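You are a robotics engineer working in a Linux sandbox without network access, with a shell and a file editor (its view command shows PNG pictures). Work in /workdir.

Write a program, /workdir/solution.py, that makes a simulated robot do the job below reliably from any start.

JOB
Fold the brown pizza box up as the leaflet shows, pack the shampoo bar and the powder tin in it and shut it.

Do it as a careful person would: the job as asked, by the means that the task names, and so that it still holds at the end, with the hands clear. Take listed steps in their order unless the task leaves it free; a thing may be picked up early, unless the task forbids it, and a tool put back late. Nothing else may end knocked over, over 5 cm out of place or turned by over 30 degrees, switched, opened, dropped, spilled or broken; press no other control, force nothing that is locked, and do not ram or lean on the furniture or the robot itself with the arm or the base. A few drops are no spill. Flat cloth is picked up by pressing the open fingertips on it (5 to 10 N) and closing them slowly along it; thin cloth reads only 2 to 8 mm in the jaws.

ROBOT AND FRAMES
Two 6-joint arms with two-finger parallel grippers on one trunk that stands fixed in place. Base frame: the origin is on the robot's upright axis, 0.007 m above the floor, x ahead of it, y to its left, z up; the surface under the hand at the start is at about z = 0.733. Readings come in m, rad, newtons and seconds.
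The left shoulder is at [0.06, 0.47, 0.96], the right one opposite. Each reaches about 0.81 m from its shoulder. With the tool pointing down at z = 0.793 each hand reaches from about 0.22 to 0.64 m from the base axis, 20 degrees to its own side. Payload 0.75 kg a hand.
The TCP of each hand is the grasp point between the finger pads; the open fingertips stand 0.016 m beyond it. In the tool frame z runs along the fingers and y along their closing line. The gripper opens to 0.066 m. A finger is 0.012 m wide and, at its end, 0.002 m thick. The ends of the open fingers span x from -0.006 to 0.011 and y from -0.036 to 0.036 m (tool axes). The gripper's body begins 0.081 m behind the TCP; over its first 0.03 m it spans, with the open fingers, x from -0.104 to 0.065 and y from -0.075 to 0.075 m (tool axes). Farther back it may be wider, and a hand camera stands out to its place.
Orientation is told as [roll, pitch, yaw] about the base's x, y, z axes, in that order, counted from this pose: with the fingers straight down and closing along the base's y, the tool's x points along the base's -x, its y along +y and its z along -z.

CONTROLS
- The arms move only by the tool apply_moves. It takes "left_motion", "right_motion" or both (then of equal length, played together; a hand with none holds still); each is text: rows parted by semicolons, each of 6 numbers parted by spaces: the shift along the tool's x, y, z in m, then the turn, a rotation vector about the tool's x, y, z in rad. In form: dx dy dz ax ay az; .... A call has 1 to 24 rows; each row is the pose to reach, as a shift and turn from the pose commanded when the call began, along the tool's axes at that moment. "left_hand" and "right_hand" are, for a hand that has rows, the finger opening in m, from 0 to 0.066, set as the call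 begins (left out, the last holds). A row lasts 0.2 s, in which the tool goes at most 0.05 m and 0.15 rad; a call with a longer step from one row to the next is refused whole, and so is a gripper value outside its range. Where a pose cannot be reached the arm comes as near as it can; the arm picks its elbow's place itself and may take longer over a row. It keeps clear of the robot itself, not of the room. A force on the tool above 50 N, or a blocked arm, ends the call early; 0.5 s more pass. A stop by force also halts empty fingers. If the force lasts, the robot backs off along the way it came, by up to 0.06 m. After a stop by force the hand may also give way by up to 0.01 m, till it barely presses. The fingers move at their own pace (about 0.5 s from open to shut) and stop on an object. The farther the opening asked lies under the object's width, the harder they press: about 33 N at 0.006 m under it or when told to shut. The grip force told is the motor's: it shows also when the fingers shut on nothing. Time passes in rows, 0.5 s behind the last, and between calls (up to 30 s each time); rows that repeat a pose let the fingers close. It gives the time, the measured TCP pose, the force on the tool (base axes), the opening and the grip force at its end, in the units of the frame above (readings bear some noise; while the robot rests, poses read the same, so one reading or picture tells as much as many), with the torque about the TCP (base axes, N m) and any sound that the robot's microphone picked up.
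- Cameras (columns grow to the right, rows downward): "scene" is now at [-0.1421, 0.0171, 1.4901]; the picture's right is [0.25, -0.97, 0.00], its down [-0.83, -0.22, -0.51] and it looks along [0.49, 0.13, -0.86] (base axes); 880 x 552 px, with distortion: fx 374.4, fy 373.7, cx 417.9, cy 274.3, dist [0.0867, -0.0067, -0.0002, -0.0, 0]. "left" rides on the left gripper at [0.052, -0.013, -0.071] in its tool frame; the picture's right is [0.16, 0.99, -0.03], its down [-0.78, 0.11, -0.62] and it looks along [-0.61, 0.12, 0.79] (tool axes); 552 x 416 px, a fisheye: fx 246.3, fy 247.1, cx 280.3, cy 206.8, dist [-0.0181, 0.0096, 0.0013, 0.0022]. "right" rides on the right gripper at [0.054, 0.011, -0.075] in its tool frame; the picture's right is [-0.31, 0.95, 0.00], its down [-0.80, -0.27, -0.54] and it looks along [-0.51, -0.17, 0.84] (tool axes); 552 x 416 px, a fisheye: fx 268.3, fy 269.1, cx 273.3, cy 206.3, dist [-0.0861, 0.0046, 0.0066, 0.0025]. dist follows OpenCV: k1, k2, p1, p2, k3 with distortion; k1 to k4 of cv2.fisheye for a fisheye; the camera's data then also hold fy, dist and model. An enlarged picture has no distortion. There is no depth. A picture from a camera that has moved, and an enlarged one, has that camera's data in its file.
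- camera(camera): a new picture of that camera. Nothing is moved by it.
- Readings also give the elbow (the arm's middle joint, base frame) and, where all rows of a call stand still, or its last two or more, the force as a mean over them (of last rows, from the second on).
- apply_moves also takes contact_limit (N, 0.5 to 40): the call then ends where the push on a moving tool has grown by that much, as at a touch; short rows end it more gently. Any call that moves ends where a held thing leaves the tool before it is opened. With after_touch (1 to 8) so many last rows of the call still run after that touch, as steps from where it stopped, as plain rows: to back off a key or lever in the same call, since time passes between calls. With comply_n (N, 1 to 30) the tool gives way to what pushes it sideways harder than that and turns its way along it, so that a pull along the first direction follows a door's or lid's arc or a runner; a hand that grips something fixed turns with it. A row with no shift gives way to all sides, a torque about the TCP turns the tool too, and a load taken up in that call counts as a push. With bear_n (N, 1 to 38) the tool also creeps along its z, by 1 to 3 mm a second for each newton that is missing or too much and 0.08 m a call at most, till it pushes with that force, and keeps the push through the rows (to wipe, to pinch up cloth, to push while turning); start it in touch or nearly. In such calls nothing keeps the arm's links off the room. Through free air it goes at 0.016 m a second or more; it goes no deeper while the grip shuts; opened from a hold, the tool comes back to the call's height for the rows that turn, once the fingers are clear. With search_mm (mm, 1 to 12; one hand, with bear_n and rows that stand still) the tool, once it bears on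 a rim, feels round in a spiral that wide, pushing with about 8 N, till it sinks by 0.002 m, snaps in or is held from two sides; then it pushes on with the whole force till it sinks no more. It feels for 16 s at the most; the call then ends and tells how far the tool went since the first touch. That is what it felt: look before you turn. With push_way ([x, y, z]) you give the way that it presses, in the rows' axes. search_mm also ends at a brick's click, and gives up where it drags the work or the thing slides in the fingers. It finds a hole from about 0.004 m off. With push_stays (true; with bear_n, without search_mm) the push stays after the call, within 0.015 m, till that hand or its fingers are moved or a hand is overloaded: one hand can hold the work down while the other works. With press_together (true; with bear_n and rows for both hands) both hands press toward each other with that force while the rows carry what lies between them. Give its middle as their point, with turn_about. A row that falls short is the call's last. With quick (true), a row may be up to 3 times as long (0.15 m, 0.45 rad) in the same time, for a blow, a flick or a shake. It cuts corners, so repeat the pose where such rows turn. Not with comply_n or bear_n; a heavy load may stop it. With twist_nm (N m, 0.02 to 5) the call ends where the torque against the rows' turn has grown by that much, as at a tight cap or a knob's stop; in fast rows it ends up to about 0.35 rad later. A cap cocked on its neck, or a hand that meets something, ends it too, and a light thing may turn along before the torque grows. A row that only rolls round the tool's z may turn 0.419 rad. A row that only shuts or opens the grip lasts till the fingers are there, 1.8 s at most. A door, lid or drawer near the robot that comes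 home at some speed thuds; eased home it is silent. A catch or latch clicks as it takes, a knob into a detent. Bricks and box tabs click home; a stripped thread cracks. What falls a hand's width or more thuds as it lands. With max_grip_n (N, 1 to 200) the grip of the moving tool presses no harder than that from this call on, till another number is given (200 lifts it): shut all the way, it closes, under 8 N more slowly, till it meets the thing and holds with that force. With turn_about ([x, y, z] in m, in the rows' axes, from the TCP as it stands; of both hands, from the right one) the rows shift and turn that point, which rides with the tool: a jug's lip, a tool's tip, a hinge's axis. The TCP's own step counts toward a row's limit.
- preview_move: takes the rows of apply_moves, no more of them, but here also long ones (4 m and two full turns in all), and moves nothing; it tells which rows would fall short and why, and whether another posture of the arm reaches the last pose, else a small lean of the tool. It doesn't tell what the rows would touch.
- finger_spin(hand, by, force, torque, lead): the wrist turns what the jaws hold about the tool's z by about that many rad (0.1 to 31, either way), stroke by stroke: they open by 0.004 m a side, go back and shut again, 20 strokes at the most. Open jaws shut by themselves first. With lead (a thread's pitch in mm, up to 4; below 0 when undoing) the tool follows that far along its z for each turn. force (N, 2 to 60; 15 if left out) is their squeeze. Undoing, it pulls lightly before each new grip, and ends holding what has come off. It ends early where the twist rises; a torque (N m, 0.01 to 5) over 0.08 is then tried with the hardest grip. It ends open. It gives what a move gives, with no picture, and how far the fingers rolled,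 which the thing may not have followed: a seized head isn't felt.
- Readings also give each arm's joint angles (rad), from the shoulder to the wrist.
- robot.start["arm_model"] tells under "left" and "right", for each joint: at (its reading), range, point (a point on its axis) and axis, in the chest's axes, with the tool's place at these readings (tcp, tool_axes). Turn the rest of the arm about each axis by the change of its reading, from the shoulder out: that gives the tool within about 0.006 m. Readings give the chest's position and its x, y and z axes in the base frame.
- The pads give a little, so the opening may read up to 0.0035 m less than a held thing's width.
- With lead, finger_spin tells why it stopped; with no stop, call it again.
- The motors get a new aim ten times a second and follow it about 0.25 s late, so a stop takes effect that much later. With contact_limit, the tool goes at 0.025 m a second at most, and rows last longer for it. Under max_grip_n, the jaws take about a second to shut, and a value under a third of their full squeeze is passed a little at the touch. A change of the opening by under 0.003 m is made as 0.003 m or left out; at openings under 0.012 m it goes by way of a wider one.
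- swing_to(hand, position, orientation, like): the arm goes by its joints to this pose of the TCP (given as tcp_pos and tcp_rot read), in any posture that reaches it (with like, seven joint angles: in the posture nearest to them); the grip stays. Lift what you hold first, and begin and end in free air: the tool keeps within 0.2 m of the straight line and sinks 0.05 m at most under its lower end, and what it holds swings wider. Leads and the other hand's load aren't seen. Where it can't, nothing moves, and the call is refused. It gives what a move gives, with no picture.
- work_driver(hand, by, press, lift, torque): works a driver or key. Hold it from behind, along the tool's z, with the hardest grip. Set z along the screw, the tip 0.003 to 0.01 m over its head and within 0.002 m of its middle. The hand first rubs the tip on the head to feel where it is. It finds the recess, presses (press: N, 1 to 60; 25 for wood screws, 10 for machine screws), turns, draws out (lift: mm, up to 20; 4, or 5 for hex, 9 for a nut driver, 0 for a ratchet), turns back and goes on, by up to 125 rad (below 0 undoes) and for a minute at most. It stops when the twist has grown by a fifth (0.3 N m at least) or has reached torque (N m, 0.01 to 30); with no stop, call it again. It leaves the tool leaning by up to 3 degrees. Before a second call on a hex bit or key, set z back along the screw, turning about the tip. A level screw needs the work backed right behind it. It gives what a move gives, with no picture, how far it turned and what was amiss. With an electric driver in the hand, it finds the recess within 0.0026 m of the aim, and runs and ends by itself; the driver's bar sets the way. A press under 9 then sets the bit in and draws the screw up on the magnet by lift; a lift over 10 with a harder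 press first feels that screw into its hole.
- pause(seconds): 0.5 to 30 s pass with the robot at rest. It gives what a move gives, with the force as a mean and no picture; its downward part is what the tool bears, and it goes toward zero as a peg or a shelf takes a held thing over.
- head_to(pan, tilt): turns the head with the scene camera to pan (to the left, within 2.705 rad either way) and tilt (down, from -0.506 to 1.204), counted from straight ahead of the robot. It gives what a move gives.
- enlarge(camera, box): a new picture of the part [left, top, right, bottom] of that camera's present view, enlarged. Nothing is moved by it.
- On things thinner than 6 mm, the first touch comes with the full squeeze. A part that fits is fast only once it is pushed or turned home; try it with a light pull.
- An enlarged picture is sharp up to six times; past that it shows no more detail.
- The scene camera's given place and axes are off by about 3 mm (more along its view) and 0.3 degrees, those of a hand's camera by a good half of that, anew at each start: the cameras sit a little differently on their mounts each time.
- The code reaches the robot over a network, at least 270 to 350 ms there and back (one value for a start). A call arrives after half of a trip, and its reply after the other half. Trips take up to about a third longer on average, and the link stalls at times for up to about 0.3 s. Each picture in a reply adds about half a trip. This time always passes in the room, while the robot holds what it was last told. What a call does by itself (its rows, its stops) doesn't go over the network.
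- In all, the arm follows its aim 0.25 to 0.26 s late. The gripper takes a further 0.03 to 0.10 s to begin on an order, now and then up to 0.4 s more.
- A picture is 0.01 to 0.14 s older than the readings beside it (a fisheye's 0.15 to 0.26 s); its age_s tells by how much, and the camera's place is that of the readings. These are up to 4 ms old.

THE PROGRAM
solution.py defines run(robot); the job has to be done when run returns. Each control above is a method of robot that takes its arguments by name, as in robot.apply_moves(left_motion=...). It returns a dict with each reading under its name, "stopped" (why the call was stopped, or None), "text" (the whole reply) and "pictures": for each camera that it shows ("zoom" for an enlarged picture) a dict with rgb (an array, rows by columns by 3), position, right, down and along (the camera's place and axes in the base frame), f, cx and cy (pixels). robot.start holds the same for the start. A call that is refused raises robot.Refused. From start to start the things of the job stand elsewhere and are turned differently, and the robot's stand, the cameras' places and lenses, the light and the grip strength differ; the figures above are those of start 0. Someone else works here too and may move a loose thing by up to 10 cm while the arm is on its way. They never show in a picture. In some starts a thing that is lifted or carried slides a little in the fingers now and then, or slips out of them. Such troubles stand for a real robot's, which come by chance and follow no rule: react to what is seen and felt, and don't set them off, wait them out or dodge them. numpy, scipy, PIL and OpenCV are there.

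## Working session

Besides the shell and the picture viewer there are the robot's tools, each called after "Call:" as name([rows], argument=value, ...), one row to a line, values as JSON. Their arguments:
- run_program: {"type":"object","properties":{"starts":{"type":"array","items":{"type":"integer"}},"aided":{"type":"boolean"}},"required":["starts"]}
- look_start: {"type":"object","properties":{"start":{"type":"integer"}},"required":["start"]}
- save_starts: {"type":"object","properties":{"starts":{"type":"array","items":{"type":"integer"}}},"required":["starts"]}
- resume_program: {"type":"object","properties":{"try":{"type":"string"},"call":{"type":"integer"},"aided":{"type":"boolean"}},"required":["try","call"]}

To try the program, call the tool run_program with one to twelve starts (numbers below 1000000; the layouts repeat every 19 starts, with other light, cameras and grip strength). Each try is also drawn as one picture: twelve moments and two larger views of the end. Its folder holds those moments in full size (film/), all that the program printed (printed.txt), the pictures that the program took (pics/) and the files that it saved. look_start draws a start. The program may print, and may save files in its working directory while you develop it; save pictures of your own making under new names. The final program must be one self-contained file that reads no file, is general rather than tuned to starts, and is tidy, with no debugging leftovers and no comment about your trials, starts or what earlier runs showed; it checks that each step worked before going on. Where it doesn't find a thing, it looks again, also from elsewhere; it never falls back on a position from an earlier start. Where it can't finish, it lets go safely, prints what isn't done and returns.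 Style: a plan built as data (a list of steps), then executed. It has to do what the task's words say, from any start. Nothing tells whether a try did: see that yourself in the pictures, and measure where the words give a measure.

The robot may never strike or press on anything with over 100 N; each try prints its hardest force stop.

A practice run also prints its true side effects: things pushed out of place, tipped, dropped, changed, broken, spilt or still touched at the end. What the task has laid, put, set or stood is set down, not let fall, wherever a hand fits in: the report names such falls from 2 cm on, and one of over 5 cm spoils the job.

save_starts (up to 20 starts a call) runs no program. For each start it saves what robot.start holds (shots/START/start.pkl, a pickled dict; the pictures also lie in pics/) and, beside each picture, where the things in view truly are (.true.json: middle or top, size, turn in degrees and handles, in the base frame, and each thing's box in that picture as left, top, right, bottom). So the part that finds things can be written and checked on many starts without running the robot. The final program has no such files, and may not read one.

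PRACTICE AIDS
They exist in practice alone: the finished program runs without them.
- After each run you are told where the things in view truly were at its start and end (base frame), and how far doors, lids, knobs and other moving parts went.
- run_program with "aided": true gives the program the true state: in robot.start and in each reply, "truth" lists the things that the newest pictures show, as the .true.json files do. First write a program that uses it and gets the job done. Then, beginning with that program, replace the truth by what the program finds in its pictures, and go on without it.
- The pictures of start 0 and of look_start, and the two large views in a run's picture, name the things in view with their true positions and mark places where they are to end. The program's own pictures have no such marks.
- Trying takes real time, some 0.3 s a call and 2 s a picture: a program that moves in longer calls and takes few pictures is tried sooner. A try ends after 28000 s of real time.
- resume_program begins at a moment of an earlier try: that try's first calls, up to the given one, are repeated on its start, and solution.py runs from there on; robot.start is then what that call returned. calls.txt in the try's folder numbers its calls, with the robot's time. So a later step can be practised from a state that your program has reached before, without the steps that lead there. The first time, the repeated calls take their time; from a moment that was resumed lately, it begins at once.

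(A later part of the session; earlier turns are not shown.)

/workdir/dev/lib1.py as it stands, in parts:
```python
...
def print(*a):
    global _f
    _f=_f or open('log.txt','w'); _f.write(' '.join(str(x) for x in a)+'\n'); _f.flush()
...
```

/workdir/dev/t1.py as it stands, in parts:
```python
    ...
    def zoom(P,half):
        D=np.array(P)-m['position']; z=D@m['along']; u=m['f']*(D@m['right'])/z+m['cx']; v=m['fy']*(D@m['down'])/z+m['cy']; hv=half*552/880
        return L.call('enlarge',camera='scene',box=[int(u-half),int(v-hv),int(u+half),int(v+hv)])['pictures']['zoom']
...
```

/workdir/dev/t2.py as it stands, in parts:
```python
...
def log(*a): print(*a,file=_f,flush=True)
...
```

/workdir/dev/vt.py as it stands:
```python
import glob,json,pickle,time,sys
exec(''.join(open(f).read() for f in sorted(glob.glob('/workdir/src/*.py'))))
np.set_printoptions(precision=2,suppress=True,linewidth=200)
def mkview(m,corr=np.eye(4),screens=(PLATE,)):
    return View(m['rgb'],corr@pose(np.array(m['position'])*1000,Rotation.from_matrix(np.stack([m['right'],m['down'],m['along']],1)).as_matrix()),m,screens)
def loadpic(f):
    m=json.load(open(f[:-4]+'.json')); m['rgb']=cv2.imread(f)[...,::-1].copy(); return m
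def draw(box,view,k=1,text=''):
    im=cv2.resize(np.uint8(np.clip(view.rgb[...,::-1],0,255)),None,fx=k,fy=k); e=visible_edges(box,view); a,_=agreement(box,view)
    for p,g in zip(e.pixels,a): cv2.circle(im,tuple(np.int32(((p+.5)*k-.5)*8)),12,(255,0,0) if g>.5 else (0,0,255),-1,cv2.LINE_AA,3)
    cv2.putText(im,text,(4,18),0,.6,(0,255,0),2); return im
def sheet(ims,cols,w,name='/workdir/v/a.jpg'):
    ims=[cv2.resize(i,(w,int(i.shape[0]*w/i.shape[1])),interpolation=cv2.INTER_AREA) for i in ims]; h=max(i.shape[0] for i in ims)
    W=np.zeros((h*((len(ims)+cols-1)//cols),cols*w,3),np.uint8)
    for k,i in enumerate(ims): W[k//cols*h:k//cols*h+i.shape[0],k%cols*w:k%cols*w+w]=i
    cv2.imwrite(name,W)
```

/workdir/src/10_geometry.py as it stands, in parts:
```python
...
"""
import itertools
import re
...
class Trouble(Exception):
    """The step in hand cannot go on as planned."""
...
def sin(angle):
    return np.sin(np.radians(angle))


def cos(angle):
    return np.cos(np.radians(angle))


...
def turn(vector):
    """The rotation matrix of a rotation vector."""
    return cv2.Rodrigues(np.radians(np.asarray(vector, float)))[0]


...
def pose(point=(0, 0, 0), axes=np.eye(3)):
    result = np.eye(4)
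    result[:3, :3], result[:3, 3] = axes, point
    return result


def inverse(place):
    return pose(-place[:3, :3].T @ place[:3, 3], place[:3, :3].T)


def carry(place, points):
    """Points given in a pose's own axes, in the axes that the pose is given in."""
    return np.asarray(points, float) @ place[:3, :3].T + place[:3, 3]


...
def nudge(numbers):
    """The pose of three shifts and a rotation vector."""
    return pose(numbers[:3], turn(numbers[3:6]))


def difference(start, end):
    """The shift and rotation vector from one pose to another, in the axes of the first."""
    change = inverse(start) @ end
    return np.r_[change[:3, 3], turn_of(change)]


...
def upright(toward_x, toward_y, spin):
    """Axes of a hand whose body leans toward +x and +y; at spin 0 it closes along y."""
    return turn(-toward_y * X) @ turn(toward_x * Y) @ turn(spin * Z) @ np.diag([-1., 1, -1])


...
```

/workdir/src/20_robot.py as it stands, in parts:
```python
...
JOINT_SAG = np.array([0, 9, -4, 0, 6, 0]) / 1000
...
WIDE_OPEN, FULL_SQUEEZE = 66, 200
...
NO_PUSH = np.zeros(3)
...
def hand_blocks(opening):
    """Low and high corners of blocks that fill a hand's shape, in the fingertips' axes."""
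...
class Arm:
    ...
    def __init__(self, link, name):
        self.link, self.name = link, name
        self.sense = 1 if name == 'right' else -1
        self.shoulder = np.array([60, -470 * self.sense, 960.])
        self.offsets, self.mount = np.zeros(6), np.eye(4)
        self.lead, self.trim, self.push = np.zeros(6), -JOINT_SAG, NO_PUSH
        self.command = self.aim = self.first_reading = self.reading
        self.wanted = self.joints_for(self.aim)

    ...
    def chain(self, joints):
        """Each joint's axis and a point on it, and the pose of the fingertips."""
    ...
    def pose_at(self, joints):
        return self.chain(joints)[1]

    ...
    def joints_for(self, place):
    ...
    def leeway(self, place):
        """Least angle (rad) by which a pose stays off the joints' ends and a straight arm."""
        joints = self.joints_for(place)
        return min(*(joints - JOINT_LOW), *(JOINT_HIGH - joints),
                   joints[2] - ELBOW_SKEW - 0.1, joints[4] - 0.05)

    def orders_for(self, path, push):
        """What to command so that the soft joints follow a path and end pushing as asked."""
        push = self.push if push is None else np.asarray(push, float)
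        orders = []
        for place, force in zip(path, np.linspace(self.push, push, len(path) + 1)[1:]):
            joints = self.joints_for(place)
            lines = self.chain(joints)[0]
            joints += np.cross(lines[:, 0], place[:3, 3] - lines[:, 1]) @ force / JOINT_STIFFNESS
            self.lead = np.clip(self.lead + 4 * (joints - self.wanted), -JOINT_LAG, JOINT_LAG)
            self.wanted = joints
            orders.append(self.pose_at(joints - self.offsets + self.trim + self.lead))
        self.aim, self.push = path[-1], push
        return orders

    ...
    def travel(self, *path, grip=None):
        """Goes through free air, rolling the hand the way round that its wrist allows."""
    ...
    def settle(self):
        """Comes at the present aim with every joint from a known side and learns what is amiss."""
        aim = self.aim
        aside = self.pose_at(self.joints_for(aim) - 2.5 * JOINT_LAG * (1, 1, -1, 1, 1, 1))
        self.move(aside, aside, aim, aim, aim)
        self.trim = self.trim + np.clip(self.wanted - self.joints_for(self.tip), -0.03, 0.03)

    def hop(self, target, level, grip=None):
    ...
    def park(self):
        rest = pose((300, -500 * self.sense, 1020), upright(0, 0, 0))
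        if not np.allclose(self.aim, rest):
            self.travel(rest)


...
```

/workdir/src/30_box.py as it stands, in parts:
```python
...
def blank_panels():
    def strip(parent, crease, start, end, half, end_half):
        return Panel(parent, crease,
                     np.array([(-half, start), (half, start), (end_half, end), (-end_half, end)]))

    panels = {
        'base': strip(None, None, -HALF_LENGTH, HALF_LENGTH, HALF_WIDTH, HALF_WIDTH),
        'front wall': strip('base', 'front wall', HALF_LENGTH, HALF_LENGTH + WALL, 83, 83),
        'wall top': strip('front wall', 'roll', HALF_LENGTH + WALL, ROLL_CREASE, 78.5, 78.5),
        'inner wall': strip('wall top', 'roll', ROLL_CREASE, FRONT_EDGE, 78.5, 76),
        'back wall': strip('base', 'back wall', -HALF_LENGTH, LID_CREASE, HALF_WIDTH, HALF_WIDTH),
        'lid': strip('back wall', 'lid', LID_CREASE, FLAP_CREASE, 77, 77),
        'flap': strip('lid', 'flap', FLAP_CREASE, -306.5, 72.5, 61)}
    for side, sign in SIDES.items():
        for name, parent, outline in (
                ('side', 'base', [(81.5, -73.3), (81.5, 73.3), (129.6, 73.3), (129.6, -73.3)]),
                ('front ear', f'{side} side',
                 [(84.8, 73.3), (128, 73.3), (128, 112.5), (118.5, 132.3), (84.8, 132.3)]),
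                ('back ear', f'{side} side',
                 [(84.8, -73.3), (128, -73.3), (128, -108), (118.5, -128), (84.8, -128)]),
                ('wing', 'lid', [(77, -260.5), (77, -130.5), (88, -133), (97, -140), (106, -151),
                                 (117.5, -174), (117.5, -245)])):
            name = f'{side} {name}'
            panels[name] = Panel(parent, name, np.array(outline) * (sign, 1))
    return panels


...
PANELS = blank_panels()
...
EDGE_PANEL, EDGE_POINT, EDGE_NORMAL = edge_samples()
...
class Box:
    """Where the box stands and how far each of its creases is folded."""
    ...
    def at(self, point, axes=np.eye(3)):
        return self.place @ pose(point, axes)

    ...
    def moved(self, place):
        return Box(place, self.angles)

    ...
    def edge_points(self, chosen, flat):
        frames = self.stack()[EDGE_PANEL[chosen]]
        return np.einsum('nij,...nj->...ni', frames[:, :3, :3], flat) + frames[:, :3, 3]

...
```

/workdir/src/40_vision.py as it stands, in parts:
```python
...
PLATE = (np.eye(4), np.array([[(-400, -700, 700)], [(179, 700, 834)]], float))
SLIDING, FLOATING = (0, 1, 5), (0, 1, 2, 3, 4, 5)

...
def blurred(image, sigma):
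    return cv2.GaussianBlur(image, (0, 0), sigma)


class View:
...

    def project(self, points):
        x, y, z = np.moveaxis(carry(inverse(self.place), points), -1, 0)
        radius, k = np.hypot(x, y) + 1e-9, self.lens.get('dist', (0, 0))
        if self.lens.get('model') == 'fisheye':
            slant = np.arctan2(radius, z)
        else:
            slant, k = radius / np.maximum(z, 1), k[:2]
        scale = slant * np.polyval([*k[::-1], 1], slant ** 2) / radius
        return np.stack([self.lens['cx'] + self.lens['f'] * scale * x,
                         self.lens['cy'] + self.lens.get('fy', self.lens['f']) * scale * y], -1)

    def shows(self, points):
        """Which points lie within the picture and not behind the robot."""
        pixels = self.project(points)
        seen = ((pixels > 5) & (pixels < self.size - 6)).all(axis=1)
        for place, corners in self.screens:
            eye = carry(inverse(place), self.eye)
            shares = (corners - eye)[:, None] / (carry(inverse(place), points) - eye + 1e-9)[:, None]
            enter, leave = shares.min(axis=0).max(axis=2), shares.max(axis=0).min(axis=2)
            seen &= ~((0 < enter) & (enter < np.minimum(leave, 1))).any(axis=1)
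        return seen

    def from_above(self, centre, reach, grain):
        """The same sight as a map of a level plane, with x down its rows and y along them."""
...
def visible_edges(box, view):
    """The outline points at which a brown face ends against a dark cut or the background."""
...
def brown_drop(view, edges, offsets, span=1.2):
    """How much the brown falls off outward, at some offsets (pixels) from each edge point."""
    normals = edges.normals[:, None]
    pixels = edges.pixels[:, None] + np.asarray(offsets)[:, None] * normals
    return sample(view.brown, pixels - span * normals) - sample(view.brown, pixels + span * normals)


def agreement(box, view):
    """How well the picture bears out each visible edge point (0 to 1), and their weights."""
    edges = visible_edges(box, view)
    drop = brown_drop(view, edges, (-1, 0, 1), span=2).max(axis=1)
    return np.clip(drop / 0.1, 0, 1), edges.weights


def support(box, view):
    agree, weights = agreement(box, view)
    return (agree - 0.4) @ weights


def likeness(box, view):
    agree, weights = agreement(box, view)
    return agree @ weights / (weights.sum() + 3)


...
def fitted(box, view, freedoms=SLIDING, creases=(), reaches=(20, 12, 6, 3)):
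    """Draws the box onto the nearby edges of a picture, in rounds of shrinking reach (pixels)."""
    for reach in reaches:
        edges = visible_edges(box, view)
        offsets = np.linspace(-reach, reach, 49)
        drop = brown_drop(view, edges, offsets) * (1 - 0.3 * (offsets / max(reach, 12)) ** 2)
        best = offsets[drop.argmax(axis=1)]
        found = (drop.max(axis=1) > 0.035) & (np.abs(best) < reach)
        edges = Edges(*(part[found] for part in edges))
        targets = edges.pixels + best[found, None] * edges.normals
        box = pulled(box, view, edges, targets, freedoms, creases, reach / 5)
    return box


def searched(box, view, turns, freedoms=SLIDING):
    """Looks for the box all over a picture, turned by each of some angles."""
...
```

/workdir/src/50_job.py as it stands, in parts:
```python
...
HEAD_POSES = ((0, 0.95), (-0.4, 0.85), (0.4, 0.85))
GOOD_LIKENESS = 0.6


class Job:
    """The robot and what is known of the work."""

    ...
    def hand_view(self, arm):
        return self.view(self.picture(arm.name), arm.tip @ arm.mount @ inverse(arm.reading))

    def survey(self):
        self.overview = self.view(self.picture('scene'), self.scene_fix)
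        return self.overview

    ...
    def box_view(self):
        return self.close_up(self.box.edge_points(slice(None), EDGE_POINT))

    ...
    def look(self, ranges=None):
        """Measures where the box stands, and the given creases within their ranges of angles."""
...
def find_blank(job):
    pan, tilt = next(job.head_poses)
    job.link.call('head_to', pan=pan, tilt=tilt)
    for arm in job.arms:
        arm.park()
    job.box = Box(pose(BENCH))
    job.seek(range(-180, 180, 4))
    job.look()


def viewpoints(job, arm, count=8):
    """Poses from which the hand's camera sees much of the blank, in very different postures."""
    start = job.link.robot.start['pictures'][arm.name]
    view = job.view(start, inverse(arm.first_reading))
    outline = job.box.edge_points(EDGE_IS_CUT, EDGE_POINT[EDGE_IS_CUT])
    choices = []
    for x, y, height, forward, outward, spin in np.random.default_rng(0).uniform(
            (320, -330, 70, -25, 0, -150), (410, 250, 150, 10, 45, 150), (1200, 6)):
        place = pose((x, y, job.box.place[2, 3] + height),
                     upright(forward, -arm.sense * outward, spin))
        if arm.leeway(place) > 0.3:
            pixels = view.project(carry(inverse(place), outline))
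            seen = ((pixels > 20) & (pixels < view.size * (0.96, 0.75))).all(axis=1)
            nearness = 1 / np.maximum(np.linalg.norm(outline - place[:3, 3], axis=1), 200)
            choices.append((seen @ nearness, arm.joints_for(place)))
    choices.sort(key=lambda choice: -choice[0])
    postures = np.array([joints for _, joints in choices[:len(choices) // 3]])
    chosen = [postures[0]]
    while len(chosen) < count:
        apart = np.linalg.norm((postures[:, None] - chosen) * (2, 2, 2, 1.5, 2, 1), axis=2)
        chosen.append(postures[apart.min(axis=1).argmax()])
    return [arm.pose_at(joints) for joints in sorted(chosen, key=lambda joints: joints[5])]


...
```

```bash
cd /workdir && python - <<'P'
s=open('src/20_robot.py').read()
s=s.replace("self.lead, self.trim, self.push = np.zeros(6), -JOINT_SAG, NO_PUSH","self.lead, self.push = np.zeros(6), NO_PUSH")
s=s.replace("joints - self.offsets + self.trim + self.lead","joints - self.offsets - JOINT_SAG + self.lead")
s=s.replace('''        """Comes at the present aim with every joint from a known side and learns what is amiss."""''','''        """Comes at the aim with every joint from a known side, to tell what is truly commanded."""''')
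s=s.replace("        self.trim = self.trim + np.clip(self.wanted - self.joints_for(self.tip), -0.03, 0.03)\n","        self.command = self.pose_at(self.joints_for(self.reading) - JOINT_SAG + self.lead)\n")
open('src/20_robot.py','w').write(s)
P
cat > /tmp/a.py <<'E'
exec(open('/workdir/dev/vt.py').read())
ims=[]
for d in sys.argv[1:]:
    V,SI,TR,place=pickle.load(open(d+'/cal.pkl','rb')); fs=[f for f in sorted(glob.glob(d+'/pics/*.png')) if '/000_' not in f]
    seen=set()
    for n,fix,scr in V:
        f=fs[n-1]
        if n in seen or not ('left' in f or 'right' in f): continue
        seen.add(n); v=mkview(loadpic(f),fix,scr); b=Box(place)
        c=[fitted(g,v,FLOATING,(),(24,16,10,6,3,2)) for g in (b,searched(b,v,(-4,0,4),FLOATING))]; b=max(c,key=lambda x:support(x,v))
        ims.append(draw(b,v,1,f.split('/')[-1]+' %.0f %.0f %.2f'%(support(c[0],v),support(c[1],v),likeness(b,v))))
sheet(ims,6,330)
E
python /tmp/a.py runs/044_start4 runs/044_start1
```

```text
(no output)
```

View /workdir/v/a.jpg

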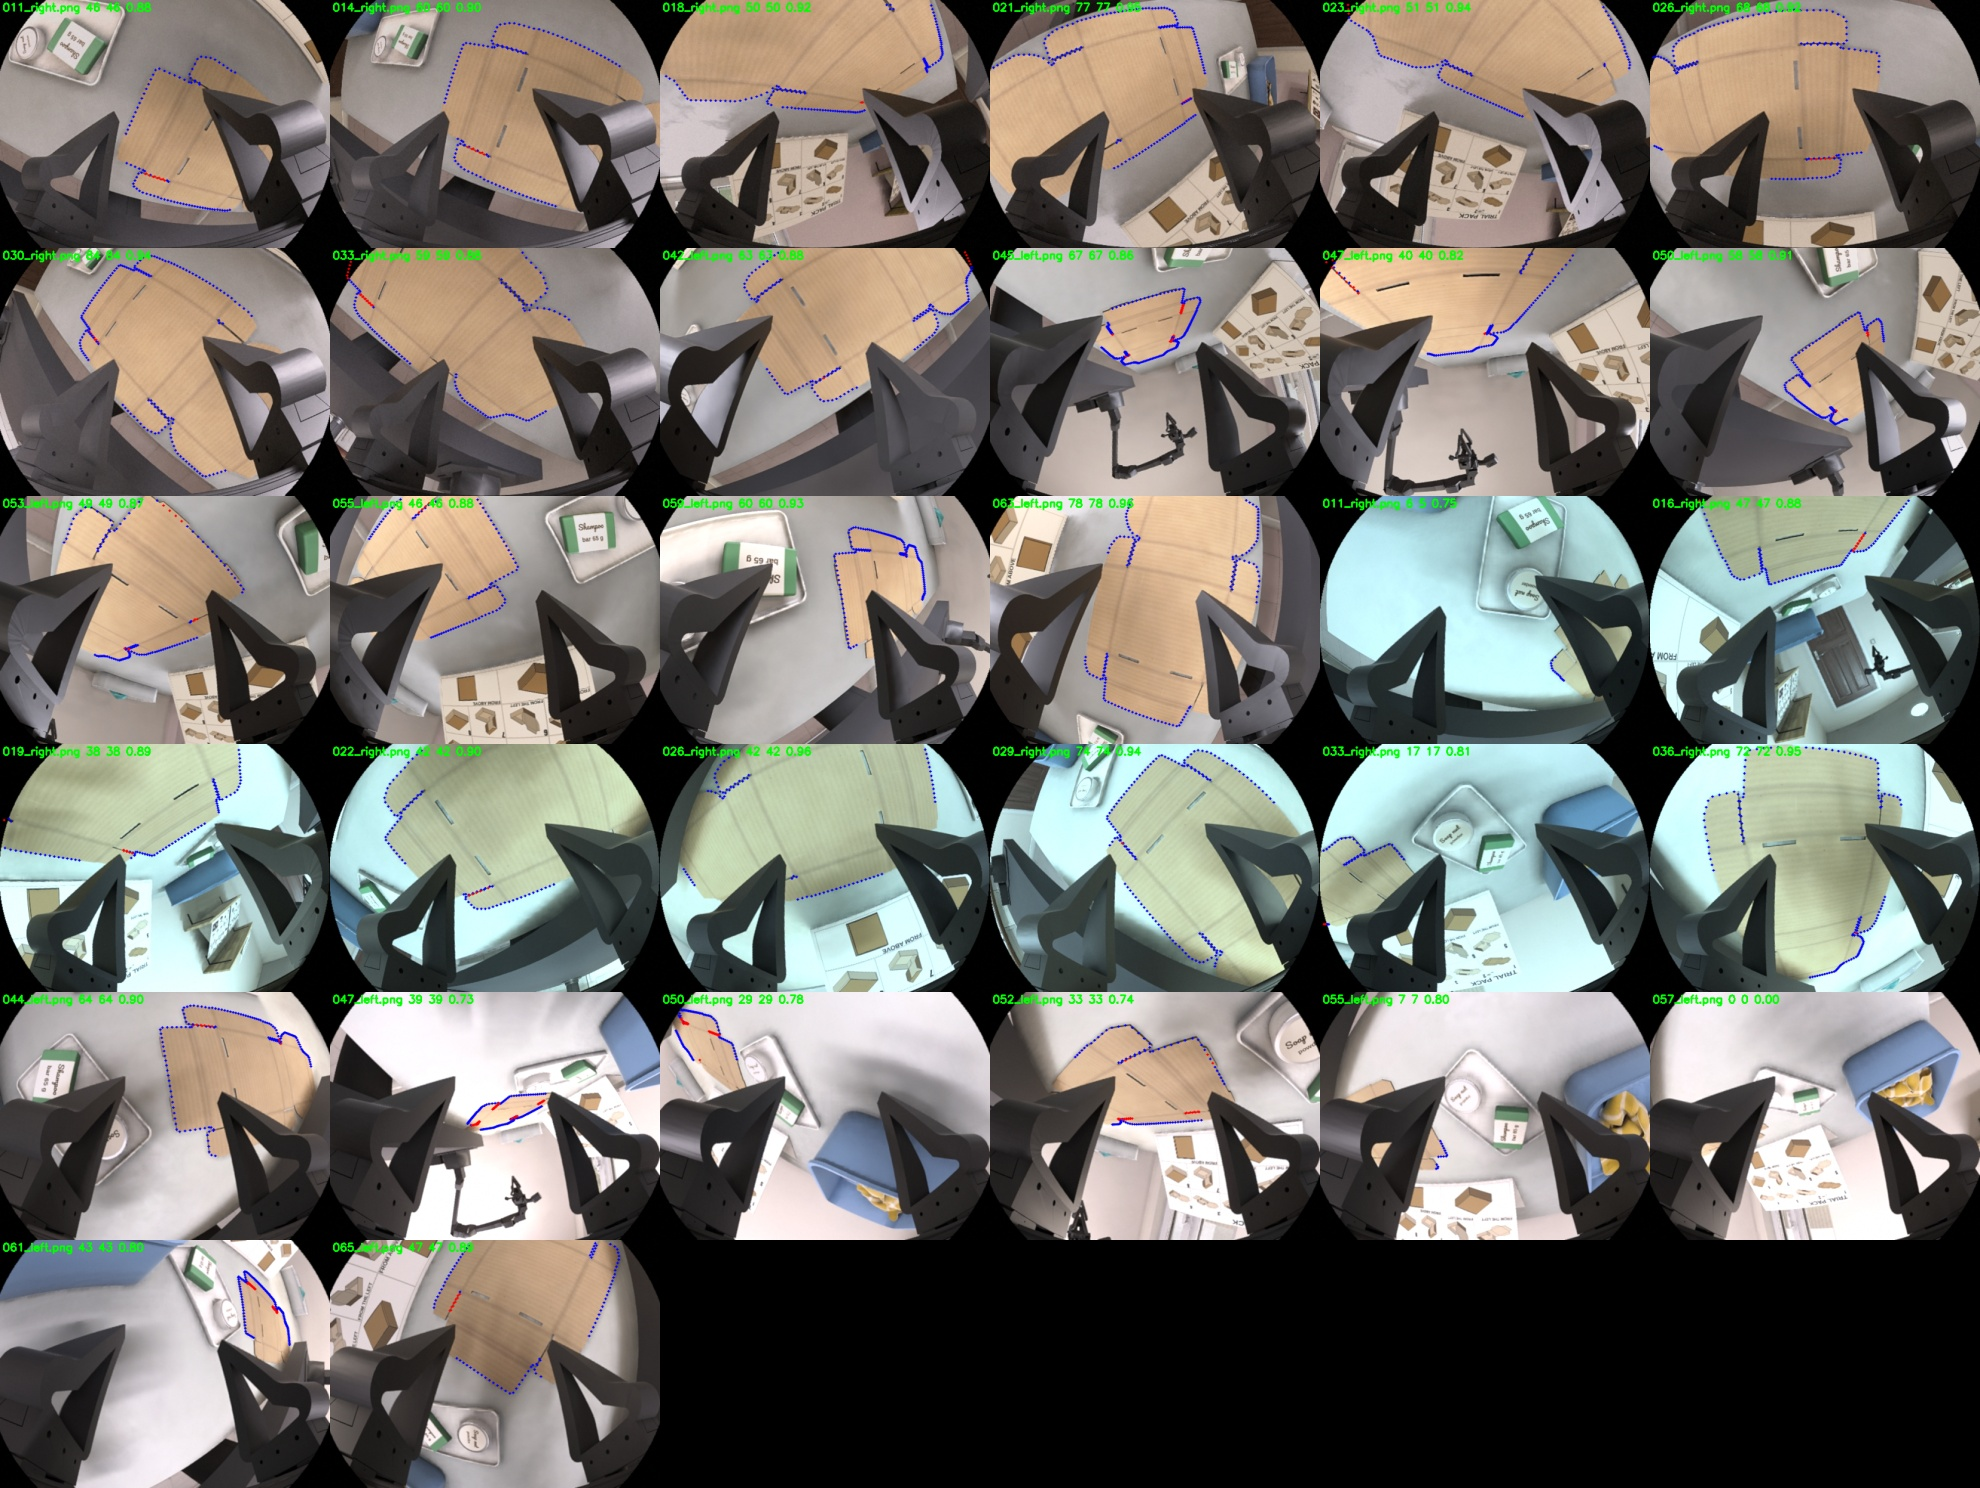

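```bash
cd /workdir && python - <<'P'
s=open('src/10_geometry.py').read().replace('import itertools','import copy\nimport itertools'); open('src/10_geometry.py','w').write(s)
s=open('src/40_vision.py').read()
s=s.replace('''    def project(self, points):''','''    def moved(self, place, screens):
        """The same camera at another place, to tell what it would have in sight."""
        other = copy.copy(self)
        other.place, other.eye, other.screens = place, place[:3, 3], screens
        return other

    def project(self, points):''')
s=s.replace('''        seen = ((pixels > 5) & (pixels < self.size - 6)).all(axis=1)
''','''        seen = ((pixels > 5) & (pixels < self.size - 6)).all(axis=1)
        if self.lens.get('model') == 'fisheye':
            seen &= np.linalg.norm(pixels - self.size / 2, axis=1) < 0.48 * self.size[0]
''')
open('src/40_vision.py','w').write(s)
s=open('src/50_job.py').read()
a=s.index('def viewpoints')
s=s[:a]+'''def certainty(blank, view, hand):
    """A matrix that scales an error of the hand's pose by how surely its camera would show it."""
    edges = visible_edges(blank, view)
    points = carry(inverse(hand), blank.edge_points(edges.chosen, edges.flat))
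    slopes = edges.weights * np.array([
        np.sum((view.project(carry(hand @ nudge(step), points)) - edges.pixels) * edges.normals, 1)
        for step in np.eye(6)])
    doubt = np.linalg.inv(slopes @ slopes.T + 1e-4 * np.eye(6)) + np.diag(ARM_PLAY ** 2)
    return np.linalg.cholesky(np.linalg.inv(doubt)).T


def viewpoints(job, arm, count=8):
    """Poses from which the hand's camera sees the blank well, in very different postures."""
    camera = job.view(job.link.robot.start['pictures'][arm.name], inverse(arm.first_reading))
    choices = []
    for x, y, height, forward, outward, spin in np.random.default_rng(0).uniform(
            (320, -330, 70, -25, -5, -160), (410, 150, 190, 10, 45, 160), (1000, 6)):
        place = pose((x, y, job.box.place[2, 3] + height),
                     upright(forward, -arm.sense * outward, spin))
        if arm.leeway(place) > 0.25 and len(choices) < 300:
            view = camera.moved(place @ camera.place, [PLATE, (place, hand_blocks(WIDE_OPEN))])
            choices.append((np.linalg.det(certainty(job.box, view, place)), arm.joints_for(place)))
    if len(choices) < 4 * count:
        raise Trouble(f'the {arm.name} hand has no good view of the blank')
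    choices.sort(key=lambda choice: -choice[0])
    postures = np.array([joints for _, joints in choices[:len(choices) // 4]])
    chosen = [postures[0]]
    while len(chosen) < count:
        apart = np.linalg.norm((postures[:, None] - chosen) * (2, 2, 2, 2, 2, 1), axis=2)
        chosen.append(postures[apart.min(axis=1).argmax()])
    return [arm.pose_at(joints) for joints in sorted(chosen, key=lambda joints: joints[5])]


def solve_offsets(job, sightings, blank):
    """Fits the arms' joint offsets, their cameras' mounts and the blank's pose to the sightings.

    Returns the blank's pose and by how many standard errors each sighting disagrees.
    """
    spread = np.r_[np.tile(np.repeat([0.02, 0.05, 1.5, 0.2], 3), 2), 15, 15, 10, 1]

    def adopt(numbers):
        numbers = numbers * spread
        for arm, own in zip(job.arms, numbers[:24].reshape(2, 12)):
            arm.offsets, arm.mount = own[:6], nudge(own[6:])
        return blank @ pose(numbers[24:27], turn(numbers[27] * Z))

    def misses(numbers):
        place = adopt(numbers)
        return np.concatenate([
            scale @ difference(place @ hand, arm.pose_at(joints + arm.offsets) @ arm.mount)
            for arm, joints, hand, scale in sightings] + [numbers])

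    result = least_squares(misses, np.zeros(28), loss='soft_l1', f_scale=2, max_nfev=20)
    return adopt(result.x), np.sqrt(np.mean(result.fun[:-28].reshape(-1, 6) ** 2, axis=1))


def calibrate(job):
    """Uses the flat blank as a target to bring both arms and the scene camera into agreement."""
    before = blank = job.look()
    sightings, misses = [], [np.inf]
    for arm in (job.right, job.left):
        for place in viewpoints(job, arm):
            arm.travel(place, place, place, grip=WIDE_OPEN)
            view, hand = job.hand_view(arm), arm.tip @ arm.mount
            guesses = blank, searched(blank, view, (-4, 0, 4), FLOATING)
            seen = max((fitted(guess, view, FLOATING, (), (24, 16, 10, 6, 3, 2))
                        for guess in guesses), key=lambda box: support(box, view))
            if support(seen, view) > 20 and likeness(seen, view) > GOOD_LIKENESS:
                sightings.append(Sighting(arm, arm.joints_for(arm.reading),
                                          inverse(seen.place) @ hand, certainty(seen, view, hand)))
                found, misses = solve_offsets(job, sightings, before.place)
                blank = blank.moved(found)
        arm.park()
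    view = job.box_view()
    drift = np.abs(difference(before.place, fitted(before, view).place)).max()
    fewest = min(sum(sighting.arm is arm for sighting in sightings) for arm in job.arms)
    job.calibrated = drift < 1 and fewest >= 5 and np.median(misses) < 3
    if job.calibrated:
        apparent = fitted(before, view, FLOATING, (), (8, 4, 3, 2))
        job.scene_fix = blank.place @ inverse(apparent.place) @ job.scene_fix
        job.box = blank
        job.survey()


'''
s=s.replace("GOOD_LIKENESS = 0.6\n","GOOD_LIKENESS = 0.6\nARM_PLAY = np.repeat([0.5, 0.12], 3)\n\nSighting = namedtuple('Sighting', 'arm joints hand scale')\n")
s=s.replace("""    for arm in job.arms:
        arm.park()
    job.box = Box""","""    for arm in job.arms:
        arm.settle()
        arm.park()
    job.box = Box""")
open('src/50_job.py','w').write(s)
P
cat > /tmp/a.py <<'E'
exec(open('/workdir/dev/vt.py').read())
class R: pass
for d,st in(('runs/044_start4',4),('runs/044_start1',1)):
    R.start=pickle.load(open(f'shots/{st}/start.pkl','rb')); job=Job(R)
    V,SI,TR,place=pickle.load(open(d+'/cal.pkl','rb')); fs=[f for f in sorted(glob.glob(d+'/pics/*.png')) if '/000_' not in f]
    pics=[('left' if 'left' in f else 'right',loadpic(f)) for f in fs if 'left' in f or 'right' in f]; n0=len(pics)
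    if st==4: pics+=[(e['h'],e['pic']) for e in pickle.load(open('runs/004_start4/log.pkl','rb'))[0] if e['pic'] is not None]
    solve_offsets(job,[Sighting(getattr(job,a),j,s,np.eye(6)) for a,j,s in SI[0]],SI[1]); S=[]
    for h,m in pics:
        arm=getattr(job,h); K=job.view(R.start['pictures'][h],inverse(arm.first_reading)).place; q=arm.joints_for(mkview(m).place@inverse(K))
        hand=arm.pose_at(q+arm.offsets)@arm.mount; v=mkview(m).moved(hand@K,[PLATE,(hand,hand_blocks(66)+[[[-3]],[[3]]])]); b=fitted(Box(place),v,FLOATING,(),(16,10,6,3,2))
        S.append(Sighting(arm,q,inverse(b.place)@hand,certainty(b,v,hand)))
    pickle.dump(([(s[0].name,*s[1:]) for s in S],SI[1],TR['box']),open(f'/tmp/S{st}.pkl','wb'))
    for sub in ([S[:n0],S[n0:],S] if st==4 else [S]):
        p,m=solve_offsets(job,sub,SI[1]); print(p[:3,3]-np.array(TR['box']['centre'])*1000+[0,0,1.5],m.round(1))
        for a in job.arms: print(a.name,a.offsets*1000,difference(np.eye(4),a.mount))
E
python /tmp/a.py
```

```text
[ 0.67 -1.89 -1.42] [0.9 1.5 0.4 1.3 0.5 1.  0.9 2.1 1.1 0.4 0.5 0.4 0.4 0.9 0.4 1.2]
left [-17.89   7.18 -10.67  46.47  17.01 -34.79] [-0.65 -0.35  0.46  0.05 -0.13  0.01]
right [  6.37   8.42 -10.29 -42.47  20.43 -25.11] [ 0.91  2.13 -1.46 -0.02 -0.37 -0.01]
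[-1.63 -1.86  0.46] [1.8 0.4 0.6 0.4 0.5 0.7 0.6 0.8 0.6 0.6 1.4 0.2 0.2 1.2 0.3 0.4 2.2 0.3 0.5 0.8 0.4 0.8 0.6 1.  1.6 0.8 0.3 0.7 1.4 0.4 1.6 0.5]
left [-14.65   2.88  -7.6   46.59  17.58 -34.62] [-0.89 -0.8   0.34 -0.12 -0.11  0.01]
right [  6.3    2.25  -1.79 -40.32  17.73 -23.16] [ 1.38  2.6  -2.66  0.12 -0.29 -0.01]
[-0.83 -1.94 -0.45] [1.2 1.3 1.2 1.8 0.8 0.7 1.3 1.6 1.2 0.2 0.4 0.3 0.6 1.  0.5 1.4 1.8 0.4 0.6 0.4 0.6 0.8 0.6 0.9 0.6 0.6 1.5 0.3 0.3 1.2 0.3 0.4 2.2 0.4 0.7 1.  0.3 1.1 0.9 0.7 1.7 0.6 0.4 0.8 1.3 0.6 1.9 0.7]
left [-15.75   5.    -9.25  46.3   17.36 -34.12] [-0.67 -0.6   0.53 -0.04 -0.15  0.01]
right [  7.01   7.39  -7.38 -42.18  19.78 -23.18] [ 1.37  2.09 -2.78  0.03 -0.37 -0.01]
[2.68 1.71 2.35] [0.2 0.8 0.7 1.  1.1 0.5 1.2 1.5 0.4 0.7 0.7 0.5 0.7 0.  0.4 0.4]
left [-32.55 -10.18   7.94  78.75  10.31  27.85] [ 1.77  0.17 -4.19 -0.   -0.15 -0.01]
right [-11.92  -2.83  -6.45  44.81   0.2   27.66] [ 0.43 -1.26 -0.62  0.09 -0.11  0.01]
```

```bash
cd /workdir && cat > dev/cal2.py <<'E'
exec(open('/workdir/dev/vt.py').read())
class R: pass
R.start=pickle.load(open(f'shots/4/start.pkl','rb')); job=Job(R)
S,B0,T=pickle.load(open(sys.argv[1],'rb'))
def grav(arm,q):
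    L,P=arm.chain(q); t=np.zeros(6); e,w=L[2,1],L[3,1]
    for n,m,x in ((2,.8,arm.shoulder*.3+e*.7),(3,.75,e*.3+w*.7),(6,.75,w+80*P[:3,2]-10*P[:3,0])): t[:n]+=(np.cross(L[:,0],x-L[:,1])@[0,0,-9.8e-3*m])[:n]
    return t
G=[grav(getattr(job,s[0]),s[1]) for s in S]
sig=np.array([[.02]*3+[.05]*3,[1.5]*3+[.2]*3,[2]*3+[.3]*3,[.004,.004,.004,.02,.02,.1],[.01]*6,[.005]*6,[.01]*6,[.01]*6])
names='off cam base grav scale sign sin cos'.split()
for act in ([0,1],[0,1,2],[0,1,3],[0,1,4],[0,1,5],[0,1,6,7],[0,1,3,5]):
    def res(y,raw=False):
        x=np.zeros((2,8,6)); x[:,act]=y[4:].reshape(2,-1,6); x*=sig; B=B0@pose(y[:3]*15,turn(y[3]*Z)); o=[]
        for (h,q,hand,W),g in zip(S,G):
            a=getattr(job,h); p=x[int(h=='right')]
            P=pose(a.shoulder)@nudge(p[2])@pose(-a.shoulder)@a.pose_at(q+p[0]+p[3]*g+p[4]*q+p[5]*np.tanh(g/.03)+p[6]*np.sin(q)+p[7]*np.cos(q))@nudge(p[1])
            d=difference(B@hand,P); o.append(np.r_[P[:3,:3]@d[:3],P[:3,:3]@d[3:]] if raw else W@d)
        return (np.array(o),x,B) if raw else np.r_[np.ravel(o),y]
    r=least_squares(res,np.zeros(4+12*len(act)),loss='soft_l1',f_scale=2); o,x,B=res(r.x,True)
    print([names[k] for k in act],round(r.cost),np.median(abs(o),0)*1.48,B[:3,3]-np.array(T['centre'])*1000+[0,0,1.5])
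    for k in act[2:]: print('   ',x[0,k]*(1 if k<3 else 1000),x[1,k]*(1 if k<3 else 1000))
    if act==[0,1]:
        for s,e in list(zip(S,o))[:16]: print('   ',s[0],s[1],e)
E
python dev/cal2.py /tmp/S4.pkl
```

```text
['off', 'cam'] 124 [1.36 1.14 0.47 0.21 0.44 0.18] [-0.83 -1.93 -0.45]
    right [ 1.03  0.8   1.01 -0.23  1.15 -2.65] [ 2.49 -0.42 -0.34  0.21  0.75  0.1 ]
    right [ 0.98  0.31  1.88 -0.23  0.48 -2.39] [ 2.89  1.67  0.02 -0.04  0.79  0.19]
    right [ 0.29  0.04  2.61  1.72  0.41 -2.02] [ 0.01 -1.4  -0.74  0.    0.26  0.01]
    right [ 0.32  0.11  2.16  0.92  0.94 -0.13] [ 1.08 -2.62 -1.49  0.28  0.45  0.02]
    right [ 0.79 -0.08  2.35 -0.38  0.48  0.42] [ 0.91 -1.24  0.    0.11  0.41 -0.06]
    right [0.91 0.6  1.4  0.23 1.18 0.71] [ 0.74  0.58  0.07 -0.01  0.23  0.07]
    right [ 0.47 -0.07  2.49  1.3   0.36  1.71] [ 0.66 -1.39 -0.12  0.18  0.33  0.26]
    right [0.49 0.22 1.96 0.17 0.95 2.64] [ 0.14 -2.44 -1.33  0.12  0.47  0.1 ]
    left [ 1.21  0.71  1.1  -0.31  0.96 -2.76] [ 1.39  1.13 -0.27 -0.37  0.5   0.22]
    left [ 0.61  0.14  2.27  1.24  0.49 -2.58] [ 0.12 -0.14 -0.06  0.04 -0.04 -0.06]
    left [ 0.91  0.7   1.49  0.97  0.42 -1.79] [-0.16 -0.09 -0.29 -0.01 -0.15 -0.16]
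    left [ 0.94  0.13  2.1  -0.23  0.5  -1.32] [-0.82 -0.02  0.   -0.05 -0.05  0.13]
    left [ 0.99  0.62  1.47  0.19  0.82 -0.37] [-0.2  -0.65 -0.22 -0.03 -0.16 -0.11]
    left [ 0.88  0.87  0.75  0.13  1.54 -0.03] [ 1.85  0.36 -2.07 -0.33  0.51 -0.01]
    left [0.7  0.35 2.19 2.27 0.31 1.24] [-0.49  0.29 -0.24 -0.15 -0.06  0.08]
    left [ 1.2   0.97  0.72 -0.12  0.74  2.62] [ 0.6  -2.06  0.28  0.37  0.28  0.1 ]
['off', 'cam', 'base'] 105 [1.32 1.38 0.61 0.25 0.4  0.17] [-1.72 -2.39  0.51]
    [ 0.42  0.02  0.35 -0.12 -0.22  0.05] [-0.18 -0.14 -0.4  -0.13 -0.61  0.03]
['off', 'cam', 'grav'] 118 [1.29 1.26 0.64 0.23 0.42 0.19] [-1.67 -2.65 -0.15]
    [-0.   -0.19  0.25 -6.68 -1.93 16.01] [-0.    0.14  3.34 -1.6   0.24 -8.27]
['off', 'cam', 'scale'] 114 [1.3  1.11 0.69 0.26 0.44 0.2 ] [-1.64 -2.84 -0.49]
    [-2.55 -0.88  0.46  0.96  0.84 -0.12] [-1.65 -4.46 -6.69  0.28 -5.59  0.45]
['off', 'cam', 'sign'] 123 [1.36 1.18 0.44 0.21 0.43 0.16] [-0.84 -1.95 -0.4 ]
    [ 0.    0.32 -0.55 -0.56  0.    0.34] [ 0.    0.41 -0.43 -0.02  0.61  0.46]
['off', 'cam', 'sin', 'cos'] 110 [1.32 1.12 0.75 0.26 0.42 0.2 ] [-1.79 -3.04 -0.51]
    [-4.84 -1.95  2.2   2.61 -0.22  0.  ] [-5.77 -2.3   2.93  1.07 -7.07  1.04]
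    [-1.04 -1.93 -1.01  0.72 -2.46  1.07] [-5.16  4.34  6.96  0.89  1.73 -2.1 ]
['off', 'cam', 'grav', 'sign'] 117 [1.29 1.29 0.64 0.23 0.42 0.2 ] [-1.71 -2.7  -0.17]
    [ 0.   -0.19  0.22 -6.44 -2.8  14.79] [  0.     0.13   3.16   0.11  -6.77 -15.33]
    [ 0.    0.48 -0.69 -0.05  0.3   0.08] [-0.    0.14 -0.67 -0.33  1.17  0.32]
```

```bash
cd /workdir && cat > /tmp/b.py <<'E'
exec(open('/workdir/dev/vt.py').read())
class R: pass
R.start=pickle.load(open(f'shots/4/start.pkl','rb')); job=Job(R); d='runs/044_start4'
fs=[f for f in sorted(glob.glob(d+'/pics/*.png')) if '/000_' not in f]
pics=[loadpic(f) for f in fs if 'left' in f or 'right' in f]+[e['pic'] for e in pickle.load(open('runs/004_start4/log.pkl','rb'))[0] if e['pic'] is not None]
S,B0,T=pickle.load(open('/tmp/S4.pkl','rb'))
key=[(p,*np.round(n[:2],2)) for p,n in zip(EDGE_PANEL,EDGE_NORMAL)]; K=sorted(set(key)); EID=np.array([K.index(k) for k in key]); A=[];b=[];cnt=np.zeros(len(K))
for m,(h,q,hand,W) in zip(pics,S):
    arm=getattr(job,h); C=job.view(R.start['pictures'][h],inverse(arm.first_reading)).place
    v=mkview(m).moved(hand@C,[(hand,hand_blocks(66)+[[[-3]],[[3]]])]); box=Box(np.eye(4)); e=visible_edges(box,v); o=np.linspace(-2.5,2.5,51); dr=brown_drop(v,e,o); best=o[dr.argmax(1)]; ok=(dr.max(1)>.06)&(abs(best)<2.4)
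    P=box.edge_points(e.chosen,e.flat); f=lambda Q:np.sum((v.project(Q)-e.pixels)*e.normals,1)
    J=np.array([f(carry(nudge(s*.1),P))*10 for s in np.eye(6)]).T[ok]; g=f(P+EDGE_NORMAL[e.chosen]); M=np.zeros((len(g),len(K)+8)); M[np.arange(len(g)),EID[e.chosen]]=g
    cut=f(P-3*Z); r=e.pixels-[m['cx'],m['cy']]; rad=np.sum(r*e.normals,1)/200; k=h=='right'
    M[:,-1]=cut<=0; M[:,-2]=cut>0; M[:,-3]=np.maximum(cut,0); M[:,-4]=np.minimum(cut,0); M[:,-5-k]=rad; M[:,-7-k]=rad*(r**2).sum(1)/200**2
    M=M[ok]; Pj=np.eye(len(J))-J@np.linalg.pinv(J); A.append(Pj@M); b.append(Pj@best[ok]); np.add.at(cnt,EID[e.chosen][ok],1)
A=np.vstack(A); b=np.concatenate(b); x=np.linalg.solve(A.T@A+3*np.eye(A.shape[1]),A.T@b); print(b.std(),(b-A@x).std(),x[-8:])
for k,c,v in zip(K,cnt,x):
    if c>40 and abs(v)>.15: print(list(PANELS)[k[0]],np.array(k[1:]),int(c),round(v,2))
E
python /tmp/b.py
```

```text
0.4949986348644108 0.3714227258733881 [ 0.1   0.03  0.06  0.08 -0.11  0.09 -0.33 -0.86]
front wall [-1.  0.] 69 -0.69
front wall [0. 1.] 58 0.78
front wall [1. 0.] 86 -0.76
inner wall [-1.    0.05] 135 0.16
inner wall [0. 1.] 436 0.48
inner wall [1.   0.05] 170 0.26
back wall [-1. -0.] 93 -0.28
back wall [ 1. -0.] 107 -0.5
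flap [-0. -1.] 86 0.31
far front ear [-1.  0.] 144 0.18
far front ear [0. 1.] 123 0.55
far front ear [0.9  0.43] 92 -0.41
far front ear [1. 0.] 171 -0.28
far back ear [-1. -0.] 116 0.34
far back ear [-0. -1.] 68 0.76
far back ear [ 0.9  -0.43] 54 -0.21
far back ear [ 1. -0.] 80 -0.24
far wing [0.89 0.45] 45 -0.49
far wing [ 1. -0.] 118 -0.18
near front ear [-1. -0.] 113 -0.4
near front ear [-0.9   0.43] 64 -0.51
near front ear [-0.  1.] 88 0.67
near front ear [ 1. -0.] 104 0.43
near back ear [-1.  0.] 44 -0.41
near back ear [ 0. -1.] 47 0.62
near back ear [1. 0.] 98 0.49
near wing [-1.  0.] 67 -0.24
```

```bash
cd /workdir && python - <<'P'
s=open('src/30_box.py').read()
for a,b in (('83, 83','82.3, 82.3'),('177.0','177.5'),('132.3','132.9'),('118.5, -128)','118, -128.7)'),('118.5, 132','117.8, 132'),('84.8, -128)','84.8, -128.7)'),('84.8','84.4'),('(128, ','(127.7, '),('-306.5','-306.8'),('117.5','117.3'),('(106, -151)','(105.5, -151)')): s=s.replace(a,b)
open('src/30_box.py','w').write(s)
s=open('src/40_vision.py').read()
s=s.replace("edges.pixels + best[found, None] * edges.normals","edges.pixels + (best[found, None] + EDGE_BLEED) * edges.normals").replace("SLIDING, FLOATING =","EDGE_BLEED = 0.55\nSLIDING, FLOATING =")
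open('src/40_vision.py','w').write(s)
P
python /tmp/a.py | cut -c1-150; python dev/cal2.py /tmp/S4.pkl | grep "^\["; python /tmp/b.py
```

```text
[ 0.41 -1.78 -1.68] [1.  1.1 0.5 0.8 0.4 0.8 0.7 1.8 0.5 1.1 0.7 0.7 0.8 0.6 0.6 0.7]
left [-17.26   7.5  -10.76  45.56  17.46 -34.35] [-1.24 -0.05  1.76  0.05 -0.09  0.01]
right [  6.59  11.14 -10.93 -42.3   19.89 -23.77] [ 0.41  2.02 -1.04 -0.03 -0.28 -0.01]
[-1.41 -2.1   0.73] [2.3 0.2 0.5 0.4 0.6 0.4 0.7 0.5 0.4 0.3 0.5 0.7 0.3 1.  0.5 0.9 1.3 0.3 0.3 0.8 0.6 0.5 0.5 0.4 0.6 1.2 0.7 0.3 0.8 0.4 1.4 0.3]
left [-14.97   1.75  -5.43  46.97  16.49 -34.06] [-1.29 -0.69  0.96 -0.05 -0.04  0.01]
right [  7.61   3.14  -2.46 -41.6   17.07 -22.32] [ 1.11  2.38 -2.36  0.12 -0.27 -0.01]
[-0.76 -2.03 -0.31] [1.5 1.2 1.1 1.1 0.5 0.5 1.1 1.3 0.6 1.4 0.5 0.9 0.7 0.6 1.  0.6 2.3 0.3 0.6 0.3 0.6 0.6 0.8 0.5 0.4 0.4 0.6 0.7 0.5 0.9 0.6 1.  1
left [-15.73   5.43  -9.63  46.23  17.77 -34.  ] [-1.13 -0.21  1.08  0.03 -0.08  0.01]
right [  7.48   8.33  -7.6  -42.4   19.12 -22.52] [ 1.02  2.08 -2.33  0.04 -0.31 -0.01]
[1.58 2.14 1.43] [0.5 1.  0.6 0.7 0.8 0.5 1.4 1.1 0.4 1.3 1.  0.8 0.8 0.  1.1 0.3]
left [-31.26  -5.74   4.64  78.47  11.42  26.77] [ 1.19  0.25 -4.61 -0.   -0.09 -0.01]
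right [-9.63 -2.42 -4.89 45.08 -0.52 28.01] [ 0.28 -1.56  0.66  0.02 -0.09  0.01]
['off', 'cam'] 100 [0.89 0.78 0.53 0.16 0.22 0.18] [-0.76 -2.03 -0.31]
['off', 'cam', 'base'] 74 [0.85 0.88 0.48 0.13 0.23 0.13] [-1.41 -2.64  0.58]
['off', 'cam', 'grav'] 94 [0.9  0.75 0.48 0.14 0.22 0.17] [-1.51 -2.6  -0.17]
['off', 'cam', 'scale'] 84 [0.97 0.72 0.46 0.15 0.23 0.17] [-1.31 -2.48 -0.31]
['off', 'cam', 'sign'] 98 [0.85 0.83 0.5  0.13 0.22 0.17] [-0.79 -2.14 -0.43]
['off', 'cam', 'sin', 'cos'] 81 [0.97 0.65 0.46 0.15 0.23 0.17] [-1.44 -2.64 -0.4 ]
['off', 'cam', 'grav', 'sign'] 92 [0.84 0.77 0.47 0.13 0.22 0.16] [-1.48 -2.66 -0.23]
0.5084833371042072 0.41222298343177616 [ 0.05  0.08  0.12  0.3  -0.1   0.09 -0.37 -0.88]
front wall [0. 1.] 58 0.76
front wall [1. 0.] 85 -0.2
inner wall [0. 1.] 468 0.23
back wall [-1. -0.] 93 -0.3
back wall [ 1. -0.] 107 -0.55
flap [-0. -1.] 86 0.18
far side [ 1. -0.] 609 -0.18
far front ear [0.9  0.44] 92 -0.32
far back ear [-0. -1.] 68 0.17
far wing [0.89 0.46] 45 -0.18
near front ear [-1. -0.] 111 -0.24
near front ear [-0.9   0.44] 64 -0.27
near front ear [ 1. -0.] 104 0.17
near back ear [-1.  0.] 44 -0.15
near back ear [ 0. -1.] 48 0.15
near back ear [1. 0.] 99 0.21
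near wing [-1.  0.] 67 -0.16
```

```bash
cd /workdir && cat > /tmp/c.py <<'E'
exec(open('/workdir/dev/vt.py').read())
ims=[]
for f in ['runs/043_start0/pics/006_zoom.png','runs/043_start8/pics/006_zoom.png']+[sorted(glob.glob(f'runs/044_start{s}/pics/*zoom.png'))[-2] for s in (1,4)]:
    v=mkview(loadpic(f)); top=v.from_above(np.array([450,-150,742.]),(270,600),3)
    L=np.log(top.rgb+15); e=np.abs(blurred(L,.8)-blurred(L,1.8)).max(2)
    im=np.uint8(top.rgb[...,::-1]).copy(); im[e>.008]=(0,255,255); im[e>.014]=(0,0,255); ims.append(im[::-1,::-1])
sheet(ims,2,800)
E
python /tmp/c.py
```

```text
(no output)
```

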